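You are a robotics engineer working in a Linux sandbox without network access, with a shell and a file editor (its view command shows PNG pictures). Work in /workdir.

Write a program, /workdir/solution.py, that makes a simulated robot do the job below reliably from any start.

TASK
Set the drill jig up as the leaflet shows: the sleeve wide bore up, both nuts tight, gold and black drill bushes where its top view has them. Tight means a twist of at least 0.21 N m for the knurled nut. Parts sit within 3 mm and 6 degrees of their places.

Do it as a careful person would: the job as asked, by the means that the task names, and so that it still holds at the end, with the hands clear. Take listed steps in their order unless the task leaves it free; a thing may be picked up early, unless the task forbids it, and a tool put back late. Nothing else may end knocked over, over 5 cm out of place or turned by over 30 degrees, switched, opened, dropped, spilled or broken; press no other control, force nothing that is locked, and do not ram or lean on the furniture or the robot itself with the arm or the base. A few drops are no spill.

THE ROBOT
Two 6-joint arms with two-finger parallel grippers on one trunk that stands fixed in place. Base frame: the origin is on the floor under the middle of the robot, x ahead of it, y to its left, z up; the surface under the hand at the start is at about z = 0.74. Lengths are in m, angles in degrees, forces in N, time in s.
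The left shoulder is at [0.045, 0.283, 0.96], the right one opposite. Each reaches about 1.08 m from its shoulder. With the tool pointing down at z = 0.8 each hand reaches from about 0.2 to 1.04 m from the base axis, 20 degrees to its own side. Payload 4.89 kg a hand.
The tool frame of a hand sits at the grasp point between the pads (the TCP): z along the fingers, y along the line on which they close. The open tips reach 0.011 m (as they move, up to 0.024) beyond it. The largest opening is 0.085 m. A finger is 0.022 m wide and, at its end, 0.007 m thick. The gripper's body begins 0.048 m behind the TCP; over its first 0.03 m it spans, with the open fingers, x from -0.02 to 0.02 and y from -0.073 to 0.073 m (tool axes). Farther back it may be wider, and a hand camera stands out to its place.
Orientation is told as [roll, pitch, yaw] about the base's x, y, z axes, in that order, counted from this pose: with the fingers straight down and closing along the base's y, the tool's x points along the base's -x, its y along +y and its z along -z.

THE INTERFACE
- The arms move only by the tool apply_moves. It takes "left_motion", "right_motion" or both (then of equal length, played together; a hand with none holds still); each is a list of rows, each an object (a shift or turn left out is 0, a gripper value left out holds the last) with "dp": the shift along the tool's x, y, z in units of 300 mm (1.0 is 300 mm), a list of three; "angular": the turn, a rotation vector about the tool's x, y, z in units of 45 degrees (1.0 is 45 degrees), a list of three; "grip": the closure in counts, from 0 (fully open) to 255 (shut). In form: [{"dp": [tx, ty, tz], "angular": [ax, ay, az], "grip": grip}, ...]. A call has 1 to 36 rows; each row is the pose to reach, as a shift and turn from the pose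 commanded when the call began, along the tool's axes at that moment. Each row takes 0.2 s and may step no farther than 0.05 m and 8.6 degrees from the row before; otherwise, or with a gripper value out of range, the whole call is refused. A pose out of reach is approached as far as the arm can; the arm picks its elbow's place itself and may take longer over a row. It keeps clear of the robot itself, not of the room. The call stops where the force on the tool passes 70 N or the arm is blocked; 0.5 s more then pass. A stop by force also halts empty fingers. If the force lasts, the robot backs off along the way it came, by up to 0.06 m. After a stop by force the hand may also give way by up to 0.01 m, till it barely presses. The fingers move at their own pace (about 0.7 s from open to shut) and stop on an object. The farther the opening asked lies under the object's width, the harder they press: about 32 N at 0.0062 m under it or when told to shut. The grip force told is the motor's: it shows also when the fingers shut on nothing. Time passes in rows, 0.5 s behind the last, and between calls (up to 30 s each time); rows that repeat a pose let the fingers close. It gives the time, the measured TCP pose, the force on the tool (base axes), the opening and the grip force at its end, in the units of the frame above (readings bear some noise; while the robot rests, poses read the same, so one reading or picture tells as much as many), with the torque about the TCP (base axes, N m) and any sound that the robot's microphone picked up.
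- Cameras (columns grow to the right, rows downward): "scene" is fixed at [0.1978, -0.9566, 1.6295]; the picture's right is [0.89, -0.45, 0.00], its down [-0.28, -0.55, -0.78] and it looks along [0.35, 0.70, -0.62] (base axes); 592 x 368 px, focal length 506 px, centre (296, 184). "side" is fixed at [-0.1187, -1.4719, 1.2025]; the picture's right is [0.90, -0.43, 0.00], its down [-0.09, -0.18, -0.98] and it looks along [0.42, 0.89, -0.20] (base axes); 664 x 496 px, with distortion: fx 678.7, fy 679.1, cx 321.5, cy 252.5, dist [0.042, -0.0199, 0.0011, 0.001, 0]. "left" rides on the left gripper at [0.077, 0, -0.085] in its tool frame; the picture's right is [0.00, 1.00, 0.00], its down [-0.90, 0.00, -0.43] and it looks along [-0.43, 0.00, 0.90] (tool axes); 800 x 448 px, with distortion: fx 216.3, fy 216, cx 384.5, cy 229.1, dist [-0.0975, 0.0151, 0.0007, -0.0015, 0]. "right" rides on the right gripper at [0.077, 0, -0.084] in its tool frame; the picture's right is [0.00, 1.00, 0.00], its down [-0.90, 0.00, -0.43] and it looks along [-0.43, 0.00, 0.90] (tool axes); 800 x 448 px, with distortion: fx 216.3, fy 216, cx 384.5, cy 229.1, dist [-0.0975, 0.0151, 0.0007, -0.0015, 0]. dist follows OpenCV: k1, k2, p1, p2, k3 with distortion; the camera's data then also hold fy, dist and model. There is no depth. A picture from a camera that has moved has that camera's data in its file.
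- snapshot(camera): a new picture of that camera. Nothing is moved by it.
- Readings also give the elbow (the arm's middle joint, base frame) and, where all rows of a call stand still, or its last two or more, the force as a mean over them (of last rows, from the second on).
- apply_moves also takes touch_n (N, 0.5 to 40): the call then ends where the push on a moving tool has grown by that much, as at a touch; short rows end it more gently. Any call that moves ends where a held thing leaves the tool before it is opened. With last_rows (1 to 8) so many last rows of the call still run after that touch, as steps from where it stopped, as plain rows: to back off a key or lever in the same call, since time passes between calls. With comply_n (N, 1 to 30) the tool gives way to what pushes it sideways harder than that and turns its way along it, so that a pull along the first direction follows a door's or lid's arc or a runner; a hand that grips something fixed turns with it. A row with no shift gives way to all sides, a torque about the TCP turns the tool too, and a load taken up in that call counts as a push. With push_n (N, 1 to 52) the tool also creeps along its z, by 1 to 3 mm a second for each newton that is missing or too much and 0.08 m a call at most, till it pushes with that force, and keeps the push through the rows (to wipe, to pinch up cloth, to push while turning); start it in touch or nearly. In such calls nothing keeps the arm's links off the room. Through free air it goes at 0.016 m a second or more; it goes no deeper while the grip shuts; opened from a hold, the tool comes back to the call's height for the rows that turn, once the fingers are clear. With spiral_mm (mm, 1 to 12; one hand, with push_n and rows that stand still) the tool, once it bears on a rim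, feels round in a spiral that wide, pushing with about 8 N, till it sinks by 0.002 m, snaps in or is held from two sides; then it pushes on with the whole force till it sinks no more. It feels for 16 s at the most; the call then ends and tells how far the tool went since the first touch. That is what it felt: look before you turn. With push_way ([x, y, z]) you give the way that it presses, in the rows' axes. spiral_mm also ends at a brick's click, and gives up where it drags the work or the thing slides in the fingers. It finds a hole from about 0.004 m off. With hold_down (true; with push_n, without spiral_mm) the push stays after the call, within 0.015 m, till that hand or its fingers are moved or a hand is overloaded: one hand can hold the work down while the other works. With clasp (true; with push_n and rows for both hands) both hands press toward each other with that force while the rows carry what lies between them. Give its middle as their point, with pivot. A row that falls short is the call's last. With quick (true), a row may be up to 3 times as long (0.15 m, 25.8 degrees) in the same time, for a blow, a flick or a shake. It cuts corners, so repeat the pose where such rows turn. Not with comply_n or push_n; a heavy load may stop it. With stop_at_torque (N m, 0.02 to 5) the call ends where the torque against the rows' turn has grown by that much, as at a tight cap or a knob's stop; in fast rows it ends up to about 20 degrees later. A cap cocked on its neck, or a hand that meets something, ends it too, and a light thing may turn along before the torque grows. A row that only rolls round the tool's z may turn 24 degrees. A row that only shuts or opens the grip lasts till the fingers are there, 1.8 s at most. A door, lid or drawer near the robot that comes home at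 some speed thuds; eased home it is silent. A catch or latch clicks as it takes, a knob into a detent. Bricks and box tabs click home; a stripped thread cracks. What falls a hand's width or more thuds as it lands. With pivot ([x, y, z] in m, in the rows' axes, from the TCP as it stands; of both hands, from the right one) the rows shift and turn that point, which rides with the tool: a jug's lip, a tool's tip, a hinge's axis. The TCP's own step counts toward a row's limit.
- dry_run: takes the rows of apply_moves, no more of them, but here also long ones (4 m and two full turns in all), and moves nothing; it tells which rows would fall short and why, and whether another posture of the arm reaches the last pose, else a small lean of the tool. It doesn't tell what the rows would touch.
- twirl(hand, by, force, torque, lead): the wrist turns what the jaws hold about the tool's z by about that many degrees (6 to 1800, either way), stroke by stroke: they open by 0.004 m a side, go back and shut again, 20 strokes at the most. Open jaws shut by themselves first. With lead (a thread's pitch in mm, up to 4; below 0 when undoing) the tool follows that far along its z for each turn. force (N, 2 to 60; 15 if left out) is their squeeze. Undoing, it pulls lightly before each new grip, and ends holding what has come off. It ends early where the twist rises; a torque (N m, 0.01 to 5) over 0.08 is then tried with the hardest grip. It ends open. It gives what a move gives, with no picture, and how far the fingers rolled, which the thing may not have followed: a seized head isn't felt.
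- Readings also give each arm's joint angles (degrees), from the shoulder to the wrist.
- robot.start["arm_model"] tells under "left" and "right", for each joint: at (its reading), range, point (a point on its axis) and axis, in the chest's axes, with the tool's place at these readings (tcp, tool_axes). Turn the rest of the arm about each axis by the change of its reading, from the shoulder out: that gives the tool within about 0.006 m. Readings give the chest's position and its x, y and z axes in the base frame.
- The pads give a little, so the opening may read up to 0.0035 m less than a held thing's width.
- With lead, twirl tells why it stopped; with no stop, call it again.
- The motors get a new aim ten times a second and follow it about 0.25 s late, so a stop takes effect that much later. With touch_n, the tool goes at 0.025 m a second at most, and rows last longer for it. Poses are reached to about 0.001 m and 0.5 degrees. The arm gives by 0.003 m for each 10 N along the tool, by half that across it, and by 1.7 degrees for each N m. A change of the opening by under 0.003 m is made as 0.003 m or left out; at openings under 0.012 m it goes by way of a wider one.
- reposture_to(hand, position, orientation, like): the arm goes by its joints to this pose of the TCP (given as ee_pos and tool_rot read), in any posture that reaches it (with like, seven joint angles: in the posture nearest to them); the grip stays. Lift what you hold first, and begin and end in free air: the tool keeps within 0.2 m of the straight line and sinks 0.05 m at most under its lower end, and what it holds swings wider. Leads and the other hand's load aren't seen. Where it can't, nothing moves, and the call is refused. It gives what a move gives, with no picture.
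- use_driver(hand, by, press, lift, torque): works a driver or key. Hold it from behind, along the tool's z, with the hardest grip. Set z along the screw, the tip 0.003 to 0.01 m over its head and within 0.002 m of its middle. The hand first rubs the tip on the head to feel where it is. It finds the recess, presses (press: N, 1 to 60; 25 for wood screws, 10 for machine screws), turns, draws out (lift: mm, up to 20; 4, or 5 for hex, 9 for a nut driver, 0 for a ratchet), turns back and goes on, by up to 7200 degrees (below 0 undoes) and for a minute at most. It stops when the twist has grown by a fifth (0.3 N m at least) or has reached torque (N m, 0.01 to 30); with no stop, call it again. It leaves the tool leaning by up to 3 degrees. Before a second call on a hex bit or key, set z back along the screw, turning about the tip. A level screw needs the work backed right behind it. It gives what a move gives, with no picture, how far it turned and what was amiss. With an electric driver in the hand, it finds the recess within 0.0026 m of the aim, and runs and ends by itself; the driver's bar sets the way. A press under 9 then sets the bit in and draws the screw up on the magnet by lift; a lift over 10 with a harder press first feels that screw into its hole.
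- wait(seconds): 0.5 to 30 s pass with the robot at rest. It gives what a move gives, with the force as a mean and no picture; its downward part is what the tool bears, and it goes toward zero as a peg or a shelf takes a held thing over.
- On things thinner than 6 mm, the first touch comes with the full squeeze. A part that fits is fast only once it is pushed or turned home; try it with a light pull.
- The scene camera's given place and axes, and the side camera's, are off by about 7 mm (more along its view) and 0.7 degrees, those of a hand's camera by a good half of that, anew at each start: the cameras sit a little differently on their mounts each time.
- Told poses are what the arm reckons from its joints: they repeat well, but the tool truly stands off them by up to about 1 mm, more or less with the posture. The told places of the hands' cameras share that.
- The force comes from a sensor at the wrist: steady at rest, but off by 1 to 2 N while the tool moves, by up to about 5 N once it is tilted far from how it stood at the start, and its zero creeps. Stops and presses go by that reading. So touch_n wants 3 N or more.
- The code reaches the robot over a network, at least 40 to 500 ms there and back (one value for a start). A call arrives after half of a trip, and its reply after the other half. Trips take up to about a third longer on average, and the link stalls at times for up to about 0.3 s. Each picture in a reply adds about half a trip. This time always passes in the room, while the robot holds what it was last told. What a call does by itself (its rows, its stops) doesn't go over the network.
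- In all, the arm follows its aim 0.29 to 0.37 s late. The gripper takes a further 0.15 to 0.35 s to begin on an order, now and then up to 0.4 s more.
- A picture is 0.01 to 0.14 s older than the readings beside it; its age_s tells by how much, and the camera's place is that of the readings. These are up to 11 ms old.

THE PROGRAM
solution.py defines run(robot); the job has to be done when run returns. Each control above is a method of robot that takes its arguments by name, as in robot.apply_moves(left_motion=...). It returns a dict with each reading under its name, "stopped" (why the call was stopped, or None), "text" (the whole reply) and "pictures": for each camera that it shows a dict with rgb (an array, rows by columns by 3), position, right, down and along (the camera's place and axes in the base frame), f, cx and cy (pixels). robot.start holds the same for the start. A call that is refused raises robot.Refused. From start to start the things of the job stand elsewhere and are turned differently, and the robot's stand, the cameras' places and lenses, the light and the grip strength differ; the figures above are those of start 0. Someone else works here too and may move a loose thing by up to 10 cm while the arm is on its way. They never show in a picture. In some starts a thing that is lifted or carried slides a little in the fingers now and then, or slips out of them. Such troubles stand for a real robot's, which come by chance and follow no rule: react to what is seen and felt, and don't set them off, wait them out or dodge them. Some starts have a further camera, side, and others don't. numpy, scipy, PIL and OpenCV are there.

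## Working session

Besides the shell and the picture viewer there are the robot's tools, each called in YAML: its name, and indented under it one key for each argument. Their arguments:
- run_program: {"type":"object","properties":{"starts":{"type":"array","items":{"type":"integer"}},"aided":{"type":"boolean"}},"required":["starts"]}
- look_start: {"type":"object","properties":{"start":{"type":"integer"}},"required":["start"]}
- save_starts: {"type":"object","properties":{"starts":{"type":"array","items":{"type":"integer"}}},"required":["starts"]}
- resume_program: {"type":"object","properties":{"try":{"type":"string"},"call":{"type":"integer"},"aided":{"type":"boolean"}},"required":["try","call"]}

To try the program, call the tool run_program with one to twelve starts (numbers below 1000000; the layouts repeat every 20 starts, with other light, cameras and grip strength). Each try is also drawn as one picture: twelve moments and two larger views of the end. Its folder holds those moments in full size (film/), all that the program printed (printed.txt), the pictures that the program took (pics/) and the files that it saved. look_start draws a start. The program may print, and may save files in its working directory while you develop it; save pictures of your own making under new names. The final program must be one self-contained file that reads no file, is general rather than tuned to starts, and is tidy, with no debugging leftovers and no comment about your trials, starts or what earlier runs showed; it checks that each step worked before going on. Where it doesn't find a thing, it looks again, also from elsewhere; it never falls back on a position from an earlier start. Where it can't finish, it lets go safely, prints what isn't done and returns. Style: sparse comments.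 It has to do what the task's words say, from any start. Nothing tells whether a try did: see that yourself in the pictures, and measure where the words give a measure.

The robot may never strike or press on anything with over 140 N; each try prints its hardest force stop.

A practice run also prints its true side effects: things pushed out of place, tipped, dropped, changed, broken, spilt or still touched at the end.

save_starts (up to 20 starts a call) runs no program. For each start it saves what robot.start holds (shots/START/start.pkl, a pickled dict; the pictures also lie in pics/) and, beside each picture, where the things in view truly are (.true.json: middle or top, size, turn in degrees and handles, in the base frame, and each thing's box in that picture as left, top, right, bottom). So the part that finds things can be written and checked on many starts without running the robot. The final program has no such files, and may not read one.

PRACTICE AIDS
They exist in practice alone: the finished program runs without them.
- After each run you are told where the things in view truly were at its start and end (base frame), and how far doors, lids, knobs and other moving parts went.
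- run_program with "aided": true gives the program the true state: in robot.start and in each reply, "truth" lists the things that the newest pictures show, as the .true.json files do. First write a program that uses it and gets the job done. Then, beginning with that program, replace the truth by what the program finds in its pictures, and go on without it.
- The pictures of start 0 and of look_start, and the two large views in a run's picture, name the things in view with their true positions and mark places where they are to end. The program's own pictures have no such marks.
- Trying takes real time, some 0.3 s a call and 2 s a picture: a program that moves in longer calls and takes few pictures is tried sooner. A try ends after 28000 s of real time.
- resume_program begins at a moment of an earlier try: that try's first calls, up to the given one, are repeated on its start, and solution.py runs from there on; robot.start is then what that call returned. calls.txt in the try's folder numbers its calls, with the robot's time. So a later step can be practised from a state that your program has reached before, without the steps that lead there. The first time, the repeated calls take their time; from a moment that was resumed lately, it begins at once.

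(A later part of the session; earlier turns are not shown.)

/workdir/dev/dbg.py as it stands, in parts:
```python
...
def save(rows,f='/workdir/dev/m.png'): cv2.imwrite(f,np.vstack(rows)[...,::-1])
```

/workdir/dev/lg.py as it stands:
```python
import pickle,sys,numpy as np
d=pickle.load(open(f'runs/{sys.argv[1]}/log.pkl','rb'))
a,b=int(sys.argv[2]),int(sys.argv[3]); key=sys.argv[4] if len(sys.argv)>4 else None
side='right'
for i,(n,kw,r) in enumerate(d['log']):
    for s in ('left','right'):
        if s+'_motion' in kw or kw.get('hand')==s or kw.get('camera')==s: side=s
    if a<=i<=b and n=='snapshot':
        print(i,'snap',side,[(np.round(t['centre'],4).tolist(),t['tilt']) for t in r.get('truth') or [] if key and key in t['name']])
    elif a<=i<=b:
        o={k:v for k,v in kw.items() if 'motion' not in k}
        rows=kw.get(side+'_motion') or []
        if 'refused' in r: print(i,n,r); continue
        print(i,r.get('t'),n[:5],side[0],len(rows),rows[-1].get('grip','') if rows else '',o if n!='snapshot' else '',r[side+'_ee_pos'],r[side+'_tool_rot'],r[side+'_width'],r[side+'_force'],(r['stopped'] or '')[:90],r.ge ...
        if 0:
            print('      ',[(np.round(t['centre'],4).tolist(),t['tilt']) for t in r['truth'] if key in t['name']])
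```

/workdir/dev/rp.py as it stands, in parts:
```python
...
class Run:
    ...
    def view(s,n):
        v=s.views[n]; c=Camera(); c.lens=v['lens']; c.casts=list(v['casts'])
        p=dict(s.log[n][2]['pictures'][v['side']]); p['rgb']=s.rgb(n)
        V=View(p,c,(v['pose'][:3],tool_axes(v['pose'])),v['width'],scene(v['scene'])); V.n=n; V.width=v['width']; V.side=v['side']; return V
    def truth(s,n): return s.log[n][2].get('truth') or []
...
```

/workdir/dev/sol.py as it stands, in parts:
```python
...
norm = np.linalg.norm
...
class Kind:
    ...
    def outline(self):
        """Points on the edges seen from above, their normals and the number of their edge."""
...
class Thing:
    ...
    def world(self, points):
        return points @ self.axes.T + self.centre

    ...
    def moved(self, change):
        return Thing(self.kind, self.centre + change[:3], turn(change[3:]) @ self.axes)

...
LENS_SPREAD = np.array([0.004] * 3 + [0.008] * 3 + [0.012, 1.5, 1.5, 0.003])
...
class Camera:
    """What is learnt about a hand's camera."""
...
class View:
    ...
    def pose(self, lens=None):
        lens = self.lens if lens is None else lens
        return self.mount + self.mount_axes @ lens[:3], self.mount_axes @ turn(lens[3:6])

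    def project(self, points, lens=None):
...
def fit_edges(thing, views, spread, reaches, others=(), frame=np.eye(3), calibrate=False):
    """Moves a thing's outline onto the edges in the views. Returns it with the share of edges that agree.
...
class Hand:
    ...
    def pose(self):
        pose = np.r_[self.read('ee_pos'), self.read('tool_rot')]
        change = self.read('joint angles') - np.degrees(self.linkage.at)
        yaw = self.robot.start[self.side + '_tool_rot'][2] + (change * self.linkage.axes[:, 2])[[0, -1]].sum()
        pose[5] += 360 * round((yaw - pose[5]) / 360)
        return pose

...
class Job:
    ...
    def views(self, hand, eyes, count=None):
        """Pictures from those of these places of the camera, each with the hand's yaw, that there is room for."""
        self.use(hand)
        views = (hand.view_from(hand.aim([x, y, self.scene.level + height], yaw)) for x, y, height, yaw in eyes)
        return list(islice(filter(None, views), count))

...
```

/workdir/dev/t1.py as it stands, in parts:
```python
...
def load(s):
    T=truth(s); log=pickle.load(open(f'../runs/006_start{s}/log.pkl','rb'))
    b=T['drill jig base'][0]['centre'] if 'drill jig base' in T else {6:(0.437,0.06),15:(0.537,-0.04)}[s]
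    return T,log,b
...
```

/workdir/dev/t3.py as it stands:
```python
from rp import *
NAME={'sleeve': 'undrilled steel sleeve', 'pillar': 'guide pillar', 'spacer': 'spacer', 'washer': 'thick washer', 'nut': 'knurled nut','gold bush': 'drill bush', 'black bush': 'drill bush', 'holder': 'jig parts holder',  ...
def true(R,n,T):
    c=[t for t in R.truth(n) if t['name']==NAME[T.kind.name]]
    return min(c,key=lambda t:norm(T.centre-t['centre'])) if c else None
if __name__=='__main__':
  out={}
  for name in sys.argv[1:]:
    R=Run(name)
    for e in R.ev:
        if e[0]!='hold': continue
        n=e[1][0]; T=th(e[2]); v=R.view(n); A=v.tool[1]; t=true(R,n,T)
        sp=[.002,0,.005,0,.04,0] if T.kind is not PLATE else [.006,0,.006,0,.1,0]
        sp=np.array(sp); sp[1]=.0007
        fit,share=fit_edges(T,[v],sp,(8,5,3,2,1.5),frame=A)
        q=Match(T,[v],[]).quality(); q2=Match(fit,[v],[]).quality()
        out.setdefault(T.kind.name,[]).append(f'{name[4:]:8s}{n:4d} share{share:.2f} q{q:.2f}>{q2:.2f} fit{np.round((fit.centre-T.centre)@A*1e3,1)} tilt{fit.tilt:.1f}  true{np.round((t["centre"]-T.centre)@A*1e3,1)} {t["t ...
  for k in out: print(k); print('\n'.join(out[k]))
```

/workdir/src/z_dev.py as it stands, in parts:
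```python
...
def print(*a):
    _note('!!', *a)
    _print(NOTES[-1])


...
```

```bash
cd /workdir/dev; cat > t6.py <<'E'
from t4 import *
from dbg import *
def gauge_views(R,side):
    ns=[n for n,v in R.views.items() if v['side']==side and v['scene']['base']][:7]
    vs=[R.view(n) for n in ns]; cam=Camera()
    for v in vs: v.lens=cam.lens
    return vs,cam,th(R.views[ns[0]]['scene']['base'])
def true_base(R):
    t=[t for n in R.views for t in R.truth(n) if t['name']=='drill jig base'][0]; return np.array([*t['centre'][:2],.752])
def draw(T,vs,size=400):
    out=[]
    for v in vs:
        P=v.project(T.world(T.kind.outline[0])); c=(P.max(0)+P.min(0))/2; k=size/(np.ptp(P,axis=0).max()+30)
        a=cv2.warpAffine(v.rgb,np.array([[k,0,size/2-k*c[0]],[0,k,size/2-k*c[1]]]),(size,size),flags=cv2.INTER_CUBIC).clip(0,255).astype(np.uint8)
        for q in (P-c)*k+size/2: a[int(round(q[1])),int(round(q[0]))]=(255,0,0)
        out.append(a)
    return out
if __name__=='__main__':
    R=Run(sys.argv[1]); vs,cam,base=gauge_views(R,sys.argv[2]); print((base.centre-true_base(R))*1e3,base.axes[0])
    spread,reaches=[0.01,0.01,0,0,0,0.05],(9,7,5,3,2,1.5)
    im=draw(base,vs[:3],500)
    b,share=fit_edges(base,vs[:3],spread,reaches,calibrate=True); print(share,(b.centre-true_base(R))*1e3,np.round(cam.lens/LENS_SPREAD,1))
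    b,share=fit_edges(b,vs,spread,reaches[2:],calibrate=True); print(share,(b.centre-true_base(R))*1e3,np.round(cam.lens/LENS_SPREAD,1))
    save([np.hstack(im),np.hstack(draw(b,vs[:3],500))])
E
python3 t6.py 008_start3 right
```

```text
[-4.5  5.   0. ] [ 0.0348995  -0.99939083  0.        ]
0.56 [-3.49724393  2.98979485  0.        ] [-0.6 -1.2  1.4 -0.9  0.1 -0.   0.5 -0.  -0.5  0.5]
0.7435897435897436 [-2.80135681  2.35080373  0.        ] [-1.  -1.   1.8 -0.8  0.3 -0.4 -0.2 -0.6 -0.2  0.1]
```

View /workdir/dev/m.png

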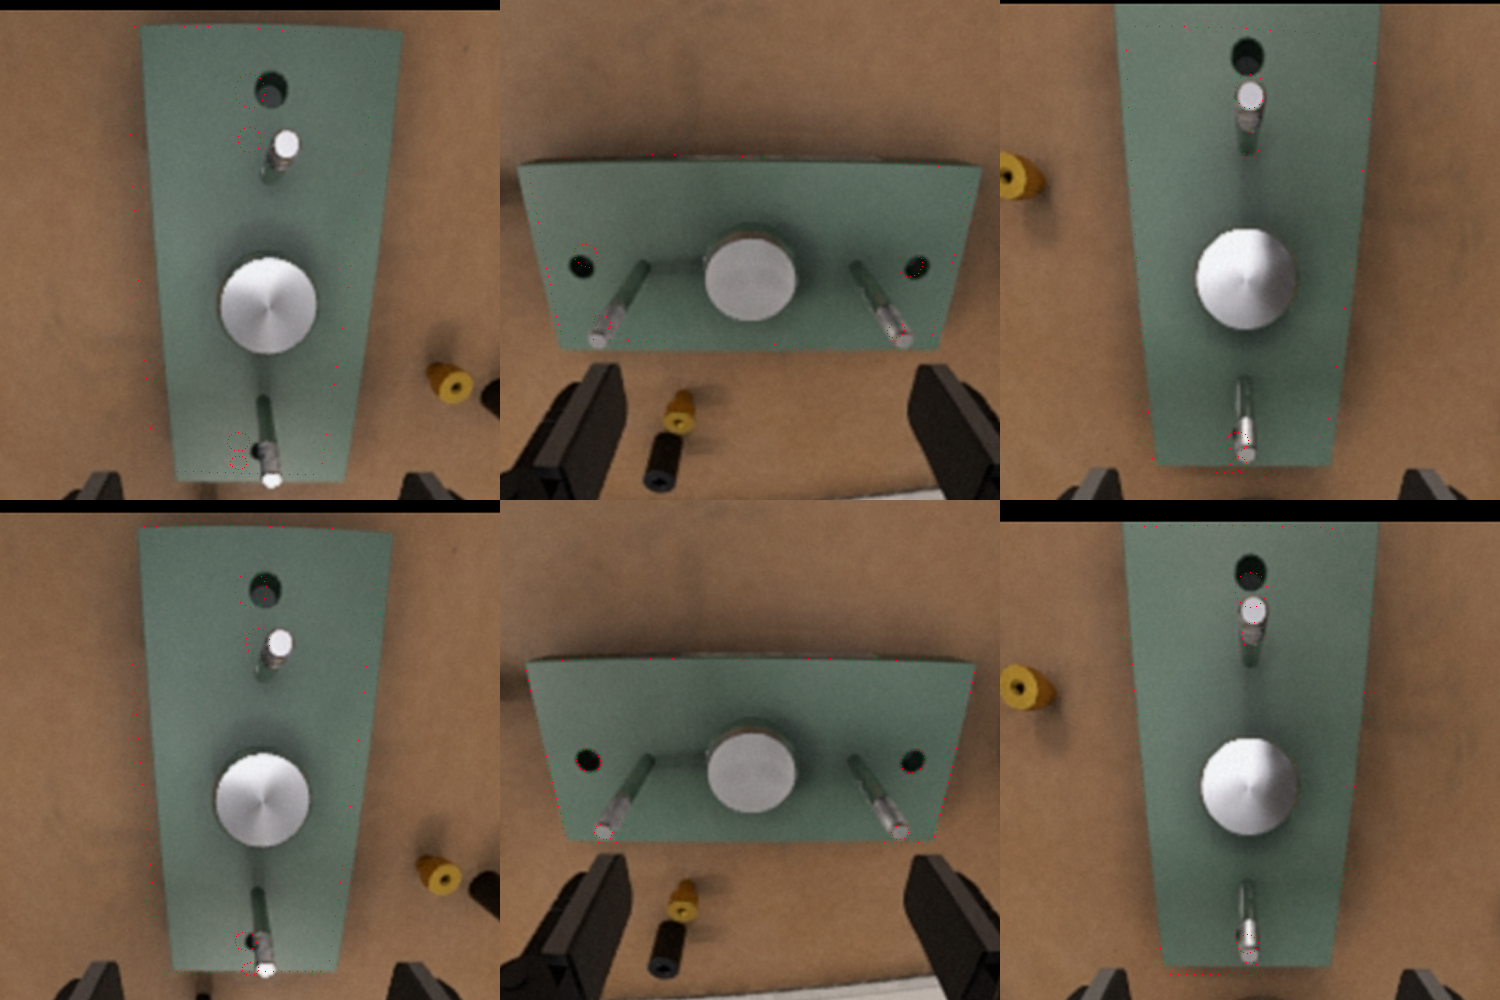

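```bash
cd /workdir/dev; cat > t7.py <<'E'
from t6 import *
import time
rng=np.random.default_rng(0)
spread=[0.01,0.01,0,0,0,0.05]
SCH={'old':(9,7,5,3,2,1.5),'wide':(24,18,13,9,6,4,2,1.5),'w2':(30,20,20,12,12,7,4,2,1.5)}
res={k:[] for k in SCH}
for name in ('007_start0','007_start1','007_start14','007_start15','008_start3','008_start4','008_start5','008_start7','008_start17'):
    R=Run(name)
    for side in ('right','left'):
        vs,cam,base=gauge_views(R,side); tb=true_base(R); o=''
        starts=[(np.zeros(6),np.zeros(10))]+[(np.r_[rng.normal(0,.005,2),0,0,0,rng.normal(0,.03)],rng.normal(0,1,10)*LENS_SPREAD*(np.arange(10)<6)) for _ in range(3)]
        for k,re in SCH.items():
            o+=' '+k
            for ch,l in starts:
                for v in vs:
                    if not hasattr(v,'m0'): v.m0=(v.mount,v.mount_axes)
                    v.mount,v.mount_axes=v.m0; v.mount,v.mount_axes=v.pose(l)
                cam.lens[:]=0; t0=time.time()
                b,share=fit_edges(base.moved(ch),vs[:3],spread,re,calibrate=True)
                e=norm((b.centre-tb)[:2])*1e3; res[k].append((e,share,time.time()-t0)); o+=f' {e:.1f}/{share:.2f}'
        print(name[4:],side[0],o)
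for k,r in res.items(): r=np.array(r); print(k,(r[:,0]>2.5).sum(),(r[:,1]<.75).sum(),r[:,2].mean())
E
python3 t7.py
```

```text
start0 r  old 0.4/0.95 0.4/0.96 0.4/0.94 0.4/0.95 wide 0.4/0.95 0.4/0.96 0.4/0.94 0.4/0.95 w2 0.4/0.95 0.4/0.96 0.4/0.94 0.4/0.95
start0 l  old 0.2/0.94 8.5/0.47 0.2/0.94 0.2/0.94 wide 0.2/0.94 0.2/0.94 0.2/0.94 0.2/0.94 w2 0.2/0.94 0.2/0.94 0.2/0.94 0.2/0.94
start1 r  old 0.3/0.92 1.7/0.61 0.3/0.91 8.2/0.46 wide 0.3/0.92 0.3/0.91 0.3/0.91 0.3/0.92 w2 0.3/0.92 0.3/0.91 0.3/0.91 0.3/0.92
start1 l  old 0.5/0.96 0.5/0.96 0.6/0.95 0.4/0.29 wide 0.5/0.96 0.5/0.88 0.6/0.95 0.5/0.95 w2 0.5/0.96 0.5/0.96 0.6/0.95 0.5/0.95
start14 r  old 1.2/0.93 1.2/0.93 1.2/0.93 1.2/0.93 wide 1.2/0.93 1.2/0.93 1.2/0.93 1.2/0.93 w2 1.2/0.93 1.2/0.93 1.2/0.93 1.2/0.93
start14 l  old 0.5/0.88 2.3/0.57 6.5/0.55 6.1/0.30 wide 0.5/0.88 0.5/0.87 0.5/0.88 0.5/0.87 w2 0.5/0.88 0.5/0.87 0.5/0.88 0.5/0.87
start15 r  old 0.7/0.95 10.5/0.52 0.7/0.95 0.7/0.95 wide 0.7/0.95 0.7/0.94 0.7/0.95 0.7/0.95 w2 0.7/0.95 0.7/0.94 0.7/0.95 0.7/0.95
start15 l  old 0.4/0.92 0.4/0.92 0.5/0.90 0.4/0.38 wide 0.4/0.92 0.4/0.92 0.4/0.92 0.4/0.93 w2 0.4/0.92 0.4/0.92 0.4/0.92 0.4/0.93
start3 r  old 4.6/0.56 0.7/0.95 6.4/0.52 0.7/0.95 wide 0.7/0.95 0.7/0.95 0.6/0.94 0.7/0.95 w2 0.7/0.95 0.7/0.95 0.6/0.94 0.7/0.95
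start3 l  old 0.9/0.97 0.9/0.97 0.9/0.97 0.9/0.30 wide 0.9/0.97 0.9/0.97 0.9/0.96 0.9/0.97 w2 0.9/0.97 0.9/0.97 0.9/0.97 0.9/0.97
start4 r  old 0.8/0.96 0.8/0.95 0.8/0.96 0.8/0.96 wide 0.8/0.96 0.8/0.95 0.8/0.96 0.8/0.96 w2 0.8/0.96 0.8/0.95 0.8/0.96 0.8/0.96
start4 l  old 0.2/0.94 6.7/0.47 0.2/0.94 0.2/0.93 wide 0.2/0.94 0.2/0.94 0.2/0.94 0.2/0.93 w2 0.2/0.94 0.2/0.94 0.2/0.94 0.2/0.93
start5 r  old 0.7/0.92 0.7/0.91 9.0/0.46 19.0/0.23 wide 0.7/0.92 0.7/0.91 0.7/0.91 18.4/0.38 w2 0.7/0.92 0.7/0.91 0.7/0.91 14.0/0.35
start5 l  old 1.4/0.93 1.4/0.94 1.4/0.93 1.4/0.93 wide 1.4/0.93 1.4/0.94 1.4/0.93 1.4/0.93 w2 1.4/0.93 1.4/0.94 1.4/0.93 1.4/0.93
start7 r  old 0.4/0.95 0.3/0.94 0.4/0.92 0.4/0.95 wide 0.4/0.95 0.3/0.94 0.4/0.95 0.4/0.95 w2 0.4/0.95 0.3/0.94 0.4/0.95 0.4/0.95
start7 l  old 0.3/0.94 0.3/0.94 0.4/0.91 0.3/0.92 wide 0.3/0.94 0.3/0.94 0.4/0.91 0.3/0.92 w2 0.3/0.94 0.3/0.94 0.3/0.94 0.3/0.92
start17 r  old 2.0/0.93 2.0/0.92 1.3/0.64 2.0/0.93 wide 2.0/0.93 2.0/0.92 2.0/0.93 2.0/0.93 w2 2.0/0.93 2.0/0.92 2.0/0.93 2.0/0.93
start17 l  old 0.2/0.95 0.2/0.95 0.2/0.95 7.9/0.56 wide 0.2/0.95 0.2/0.95 0.2/0.95 0.2/0.95 w2 0.2/0.95 0.2/0.95 0.2/0.95 0.2/0.96
old 11 17 0.29430479804674786
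wide 1 1 0.39534616470336914
w2 1 1 0.4694861306084527
```

```bash
cd /workdir; cat > dev/sm.sh <<'E'
#!/bin/sh
for d in "$@"; do echo "== $d"; grep -E "!!|spiral| NO |STRAY|LOST|table t|same|twirl| hold|SAB" $d/notes.txt | grep -v "update 8.*holder \[" | sed 's/ sighted//; s/t the wrist rose to the torque asked for/OK/' | cut -c1-${W:-170}; done
E
chmod +x dev/sm.sh; dev/sm.sh runs/008_start{4,5,7,17}; sed -n 8,20p runs/008_start4/notes.txt | cut -c1-200
```

```text
== runs/008_start4
#50 111s update 7 5.3s holder [0.685, -0.29, 0.75] t0 q0.00; sleeve [0.53, 0.068, 0.757] t0 q0.94; pillar [0.708, -0.27, 0.779] t0 q0.82; pillar [0.707, -0.23, 0.779] t0 
#58 136s  sleeve NO err[-51.6, 50.5, 0.4] tilt0/0
#58 136s !! Trying again: the sleeve is no longer where it was.
#83 187s  insert touch[-0.1, -0.1, 3.1] spiral[-0.3, 0.6, 2.0]
#108 268s  insert touch[-0.1, -0.0, 16.6] spiral[0.6, -2.3, 12.5] spiral[-0.5, -1.8, 8.3]
#108 268s !! Trying again: the pillar did not go in.
#219 480s  hold err[0.2, -0.5, -0.3] tilt0/0 [0.0, 0.0, 0.0]
#264 575s  insert touch[0.6, -0.0, 14.6] spiral[-1.0, -0.8, 1.8]
#289 779s  twirl (1050.0, 0.8529, '') (900.0, 0.8502, '') (234.0, 0.8495, 'OK')
#313 998s  twirl (1030.0, 0.8532, '') (900.0, 0.8518, '') (253.0, 0.8519, 'OK')
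#323 1163s  twirl (597.0, 0.8468, '') (374.0, 0.8441, 'OK')
#340 1199s  insert touch[0.6, -0.0, 13.7] spiral[-1.2, -0.3, -1.0]
#398 1323s  insert touch[0.6, -0.0, 13.9] spiral[-1.4, 0.5, -1.1]
== runs/008_start5
#172 386s  hold err[-0.7, -1.6, -0.9] tilt0/1 [0.0, 0.0, 0.0]
#239 687s  twirl (1030.0, 0.8525, '') (900.0, 0.8501, '') (271.0, 0.85, 'OK')
#266 920s  twirl (1040.0, 0.8544, '') (900.0, 0.8524, '') (361.0, 0.851, 'OK')
#277 957s  twirl (0.0, 0.8482, 'OK')
#296 995s  insert touch[0.3, -0.1, 13.3] spiral[0.1, 1.2, 0.0]
#317 1037s  insert touch[-0.1, -0.6, 13.6] spiral[-0.3, 1.2, -0.1]
#338 1081s  insert touch[-0.2, 1.0, 11.4] spiral[-1.2, 1.2, -0.1]
== runs/008_start7
#51 108s update 7 5.4s holder [0.659, -0.323, 0.749] t0 q0.00; sleeve [0.654, 0.354, 0.757] t0 q0.86; pillar [0.7, -0.275, 0.778] t0 q0.80; pillar [0.687, -0.313, 0.778] 
#166 343s  hold err[0.5, 0.7, -0.9] tilt0/0 [0.0, 0.0, 0.0]
#232 622s  twirl (1050.0, 0.8514, '') (900.0, 0.8497, '') (283.0, 0.8488, 'OK')
#259 852s  twirl (1040.0, 0.8541, '') (900.0, 0.8518, '') (449.0, 0.8504, 'OK')
#269 933s  twirl (369.0, 0.846, 'OK')
== runs/008_start17
#61 136s  sleeve NO err[-61.4, 67.8, 0.3] tilt0/0
#61 136s !! Trying again: the sleeve is no longer where it was.
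#192 388s  hold err[-0.3, -0.3, -0.2] tilt0/0 [0.0, 0.0, 0.0]
#257 675s  twirl (1020.0, 0.8527, '') (900.0, 0.851, '') (272.0, 0.8506, 'OK')
#283 888s  twirl (1010.0, 0.8537, '') (900.0, 0.8513, '') (252.0, 0.8507, 'OK')
#292 922s  twirl (0.0, 0.848, 'OK')
#314 959s PLAN gold bush q0.94 err[0.4, -1.8, 0.3] tilt90/90 right [-0.0, -40.0, -49.3] [0.0, 50.0, -45.0] table t0
#316 963s  gold bush same err[0.4, -1.8, 0.3] tilt90/90
#346 1032s  insert touch[0.0, -0.1, 13.9] spiral[-1.3, -0.1, 0.3]
#368 1123s  insert touch[0.4, -0.1, 13.9] spiral[-1.6, 0.6, 0.2]
#389 1173s  insert touch[-0.5, 0.5, 12.2] spiral[-1.1, 0.9, 0.8]
#65 147s update 2 0.7s sleeve [0.582, 0.018, 0.757] t0 q0.95
#69 154s update 2 0.7s 
#69 154s PLAN sleeve q0.98 err[-0.4, -0.6, 0.4] tilt0/0 left [0.0, 0.0, 30.0] [0.0, 0.0, 60.1] seat
#72 160s  sighted sleeve [0.3, -0.4, 0.0] err[-0.1, -1.0, 0.4] tilt0/0
#83 187s  insert touch[-0.1, -0.1, 3.1] spiral[-0.3, 0.6, 2.0]
#86 191s  sighted sleeve [-0.2, -0.1, 0.0] err[-0.3, -0.3, 0.3] tilt0/0
#92 205s update 2 0.4s 
#92 205s PLAN pillar q0.90 err[0.7, 0.4, -0.1] tilt0/0 right [0.0, 0.0, -60.0] [0.0, 0.0, -60.0] seat
#94 209s  sighted pillar [0.1, -0.2, 0.0] err[0.8, 0.2, -0.1] tilt0/0
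#108 268s  insert touch[-0.1, -0.0, 16.6] spiral[0.6, -2.3, 12.5] spiral[-0.5, -1.8, 8.3]
#108 268s !! Trying again: the pillar did not go in.
#121 292s update 2 0.4s 
#121 292s PLAN pillar q0.86 err[0.7, 0.3, -0.1] tilt0/0 right [0.0, 0.0, -60.0] [0.0, 0.0, -60.0] seat
```

```bash
cd /workdir; python3 dev/lg.py 008_start4 94 110 pillar | cut -c1-330; python3 dev/lg.py 008_start4 318 324 nut | cut -c1-250; python3 - <<'E'
import pickle
d=pickle.load(open('runs/008_start4/log.pkl','rb'))
for i in (107,108,321,322):
    r=d['log'][i][2]; print(i,r['right_torque'],r['right_grasp_force'],[l for l in r['text'].split('\n') if not l.startswith(('left','right','chest','t:'))])
for s in ('007_start0','007_start1','007_start14','007_start15','008_start3','008_start4','008_start5','008_start7','008_start17'):
    d=pickle.load(open(f'runs/{s}/log.pkl','rb'))
    print(s,[max(r.get(h+'_grasp_force',0) for n,kw,r in d['log']) for h in ('left','right')],[(r['fingers rolled'],r['strokes']) for n,kw,r in d['log'] if n=='twirl'])
E
```

```text
94 snap right [([0.706, -0.23, 0.779], 0), ([0.707, -0.27, 0.779], 0)]
95 210.4 apply r 2  {} [0.7063, -0.2298, 0.8508] [0.1, 0.0, -59.9] 0.0257 [0.1, -0.2, 0.3]   
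96 211.7 apply r 2  {} [0.7069, -0.2308, 0.8494] [-0.4, 0.0, -59.9] 0.0257 [0.1, -0.4, 0.3]   
97 212.9 apply r 2  {} [0.7072, -0.2293, 0.8509] [0.1, 0.0, -59.9] 0.0257 [0.1, -0.5, -0.1]   
98 220.5 apply r 13  {'touch_n': 6} [0.7068, -0.2299, 0.8153] [0.1, 0.0, -59.9] 0.0257 [0.3, -0.2, 0.1]   
99 222.1 apply r 1 255 {} [0.7068, -0.2298, 0.8154] [0.1, 0.0, -60.4] 0.0121 [0.4, -0.2, 0.3]   
100 224.0 apply r 5  {'touch_n': 25} [0.7067, -0.2294, 0.8356] [0.1, 0.0, -60.4] 0.0117 [0.2, -0.6, -0.8]   
101 225.0 apply r 1  {} [0.7068, -0.2293, 0.8595] [0.1, 0.0, -60.4] 0.0117 [0.1, -0.6, -0.9]   
102 227.2 apply r 7  {} [0.6866, -0.1228, 0.8524] [0.1, 0.1, -60.0] 0.0117 [0.3, -0.6, 0.0]   
103 228.4 apply r 2  {} [0.6878, -0.1222, 0.843] [0.1, 0.1, -60.0] 0.0117 [-0.1, -0.7, -0.6]   
104 229.7 apply r 2  {} [0.6878, -0.122, 0.8415] [-0.3, 0.0, -60.0] 0.0117 [0.6, -0.3, -0.7]   
105 230.9 apply r 2  {} [0.6873, -0.1225, 0.8428] [-0.2, 0.0, -60.0] 0.0117 [1.3, 0.6, -0.7]   
106 233.9 apply r 20  {'touch_n': 8} [0.6874, -0.1224, 0.8351] [0.4, -0.4, -60.0] 0.0117 [0.6, 0.1, 0.8] stopped in row 11 (right hand): the force on the tool changed by as much as was asked; the  
107 251.3 apply r 3  {'push_n': 12, 'spiral_mm': 3, 'push_way': [0.006981260297961553, -0.006981090169572636, 0.9999512620046522]} [0.6881, -0.1247, 0.831] [0.3, 0.0, -60.6] 0.0121 [0.5, 0.8, 5.8]   
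108 268.4 apply r 3  {'push_n': 12, 'spiral_mm': 5, 'push_way': [4.336808689942018e-19, -0.00523596383141958, 0.999986292247427]} [0.687, -0.1242, 0.8268] [0.5, -0.4, -61.5] 0.0117 [1.8, 0.4, 6.1]   
109 270.1 wait r 0  {'seconds': 1} [0.6869, -0.1241, 0.8268] [0.5, -0.4, -61.5] 0.0117 [1.8, 0.3, 6.2]   
110 271.4 apply r 2  {} [0.6862, -0.1238, 0.8635] [0.2, -0.3, -61.5] 0.0117 [0.4, -0.2, -0.9]   
318 1011.3 apply r 14 129 {} [0.6877, -0.0912, 0.8769] [0.1, 0.0, 0.1] 0.0421 [0.1, -0.3, -1.0]   
319 1012.5 apply r 2  {} [0.6875, -0.091, 0.873] [0.1, 0.0, 0.1] 0.0421 [0.3, -1.0, -0.8]   
320 1015.1 apply r 9  {'touch_n': 6} [0.6874, -0.092, 0.8478] [-0.3, -0.3, 0.1] 0.0421 [-0.4, -0.6, -0.9]   
321 1076.5 twirl r 0  {'hand': 'right', 'by': 1080, 'force': 40, 'torque': 0.32, 'lead': 1.25} [0.6873, -0.0917, 0.8468] [0.0, -0.1, 4.7] 0.0456 [-0.4, -0.2, -0.6]   
322 1141.0 twirl r 0  {'hand': 'right', 'by': 1080, 'force': 40, 'torque': 0.32, 'lead': 1.25} [0.6874, -0.0917, 0.8441] [-0.1, -0.2, 21.0] 0.0445 [-0.1, -0.5, -0.6] the twist at the wrist rose to the torque asked for  
323 1162.8 apply r 5  {} [0.6873, -0.0916, 0.8837] [-0.1, -0.3, 21.0] 0.0445 [-0.2, -0.4, -1.4]   
324 1165.1 apply r 7 0 {} [0.5863, -0.0969, 0.8553] [-0.2, 0.0, -0.2] 0.0846 [0.0, -0.6, -0.8]   
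107 [0.1, -0.02, 0.01] 24.1 ['the right tool went since the first touch: [0.0008, -0.0023, -0.004]']
108 [0.05, -0.05, 0.0] 23.6 ['the right tool went since the first touch: [-0.0011, 0.0006, -0.0043]']
321 [0.05, -0.05, 0.0] 0.0 ['fingers rolled: 597.0', 'strokes: 6']
322 [0.08, -0.01, -0.01] 0.0 ['fingers rolled: 374.0', 'strokes: 8', 'stopped: the twist at the wrist rose to the torque asked for']
007_start0 [32.5, 32.6] [(1030.0, 7), (900.0, 6), (267.0, 4), (1050.0, 7), (910.0, 6), (203.0, 4), (0.0, 2)]
007_start1 [28.1, 28.6] [(1020.0, 7), (900.0, 6), (296.0, 4), (1020.0, 7), (910.0, 6), (270.0, 4), (391.0, 6)]
007_start14 [25.3, 25.5] [(1020.0, 7), (900.0, 6), (265.0, 4), (1010.0, 7), (900.0, 6), (267.0, 4), (547.0, 6)]
007_start15 [45.5, 45.5] [(1030.0, 7), (900.0, 6), (253.0, 4), (1010.0, 7), (900.0, 6), (253.0, 4), (0.0, 2)]
008_start3 [33.5, 34.0] [(1060.0, 7), (900.0, 6), (208.0, 4), (980.0, 6), (910.0, 6), (280.0, 4), (0.0, 2)]
008_start4 [24.2, 24.4] [(1050.0, 7), (900.0, 6), (234.0, 4), (1030.0, 7), (900.0, 6), (253.0, 5), (597.0, 6), (374.0, 8)]
008_start5 [41.4, 41.5] [(1030.0, 7), (900.0, 6), (271.0, 4), (1040.0, 7), (900.0, 6), (361.0, 5), (0.0, 2)]
008_start7 [28.7, 28.4] [(1050.0, 7), (900.0, 6), (283.0, 4), (1040.0, 7), (900.0, 6), (449.0, 6), (369.0, 8)]
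008_start17 [37.3, 37.4] [(1020.0, 7), (900.0, 6), (272.0, 4), (1010.0, 7), (900.0, 6), (252.0, 4), (0.0, 2)]
```

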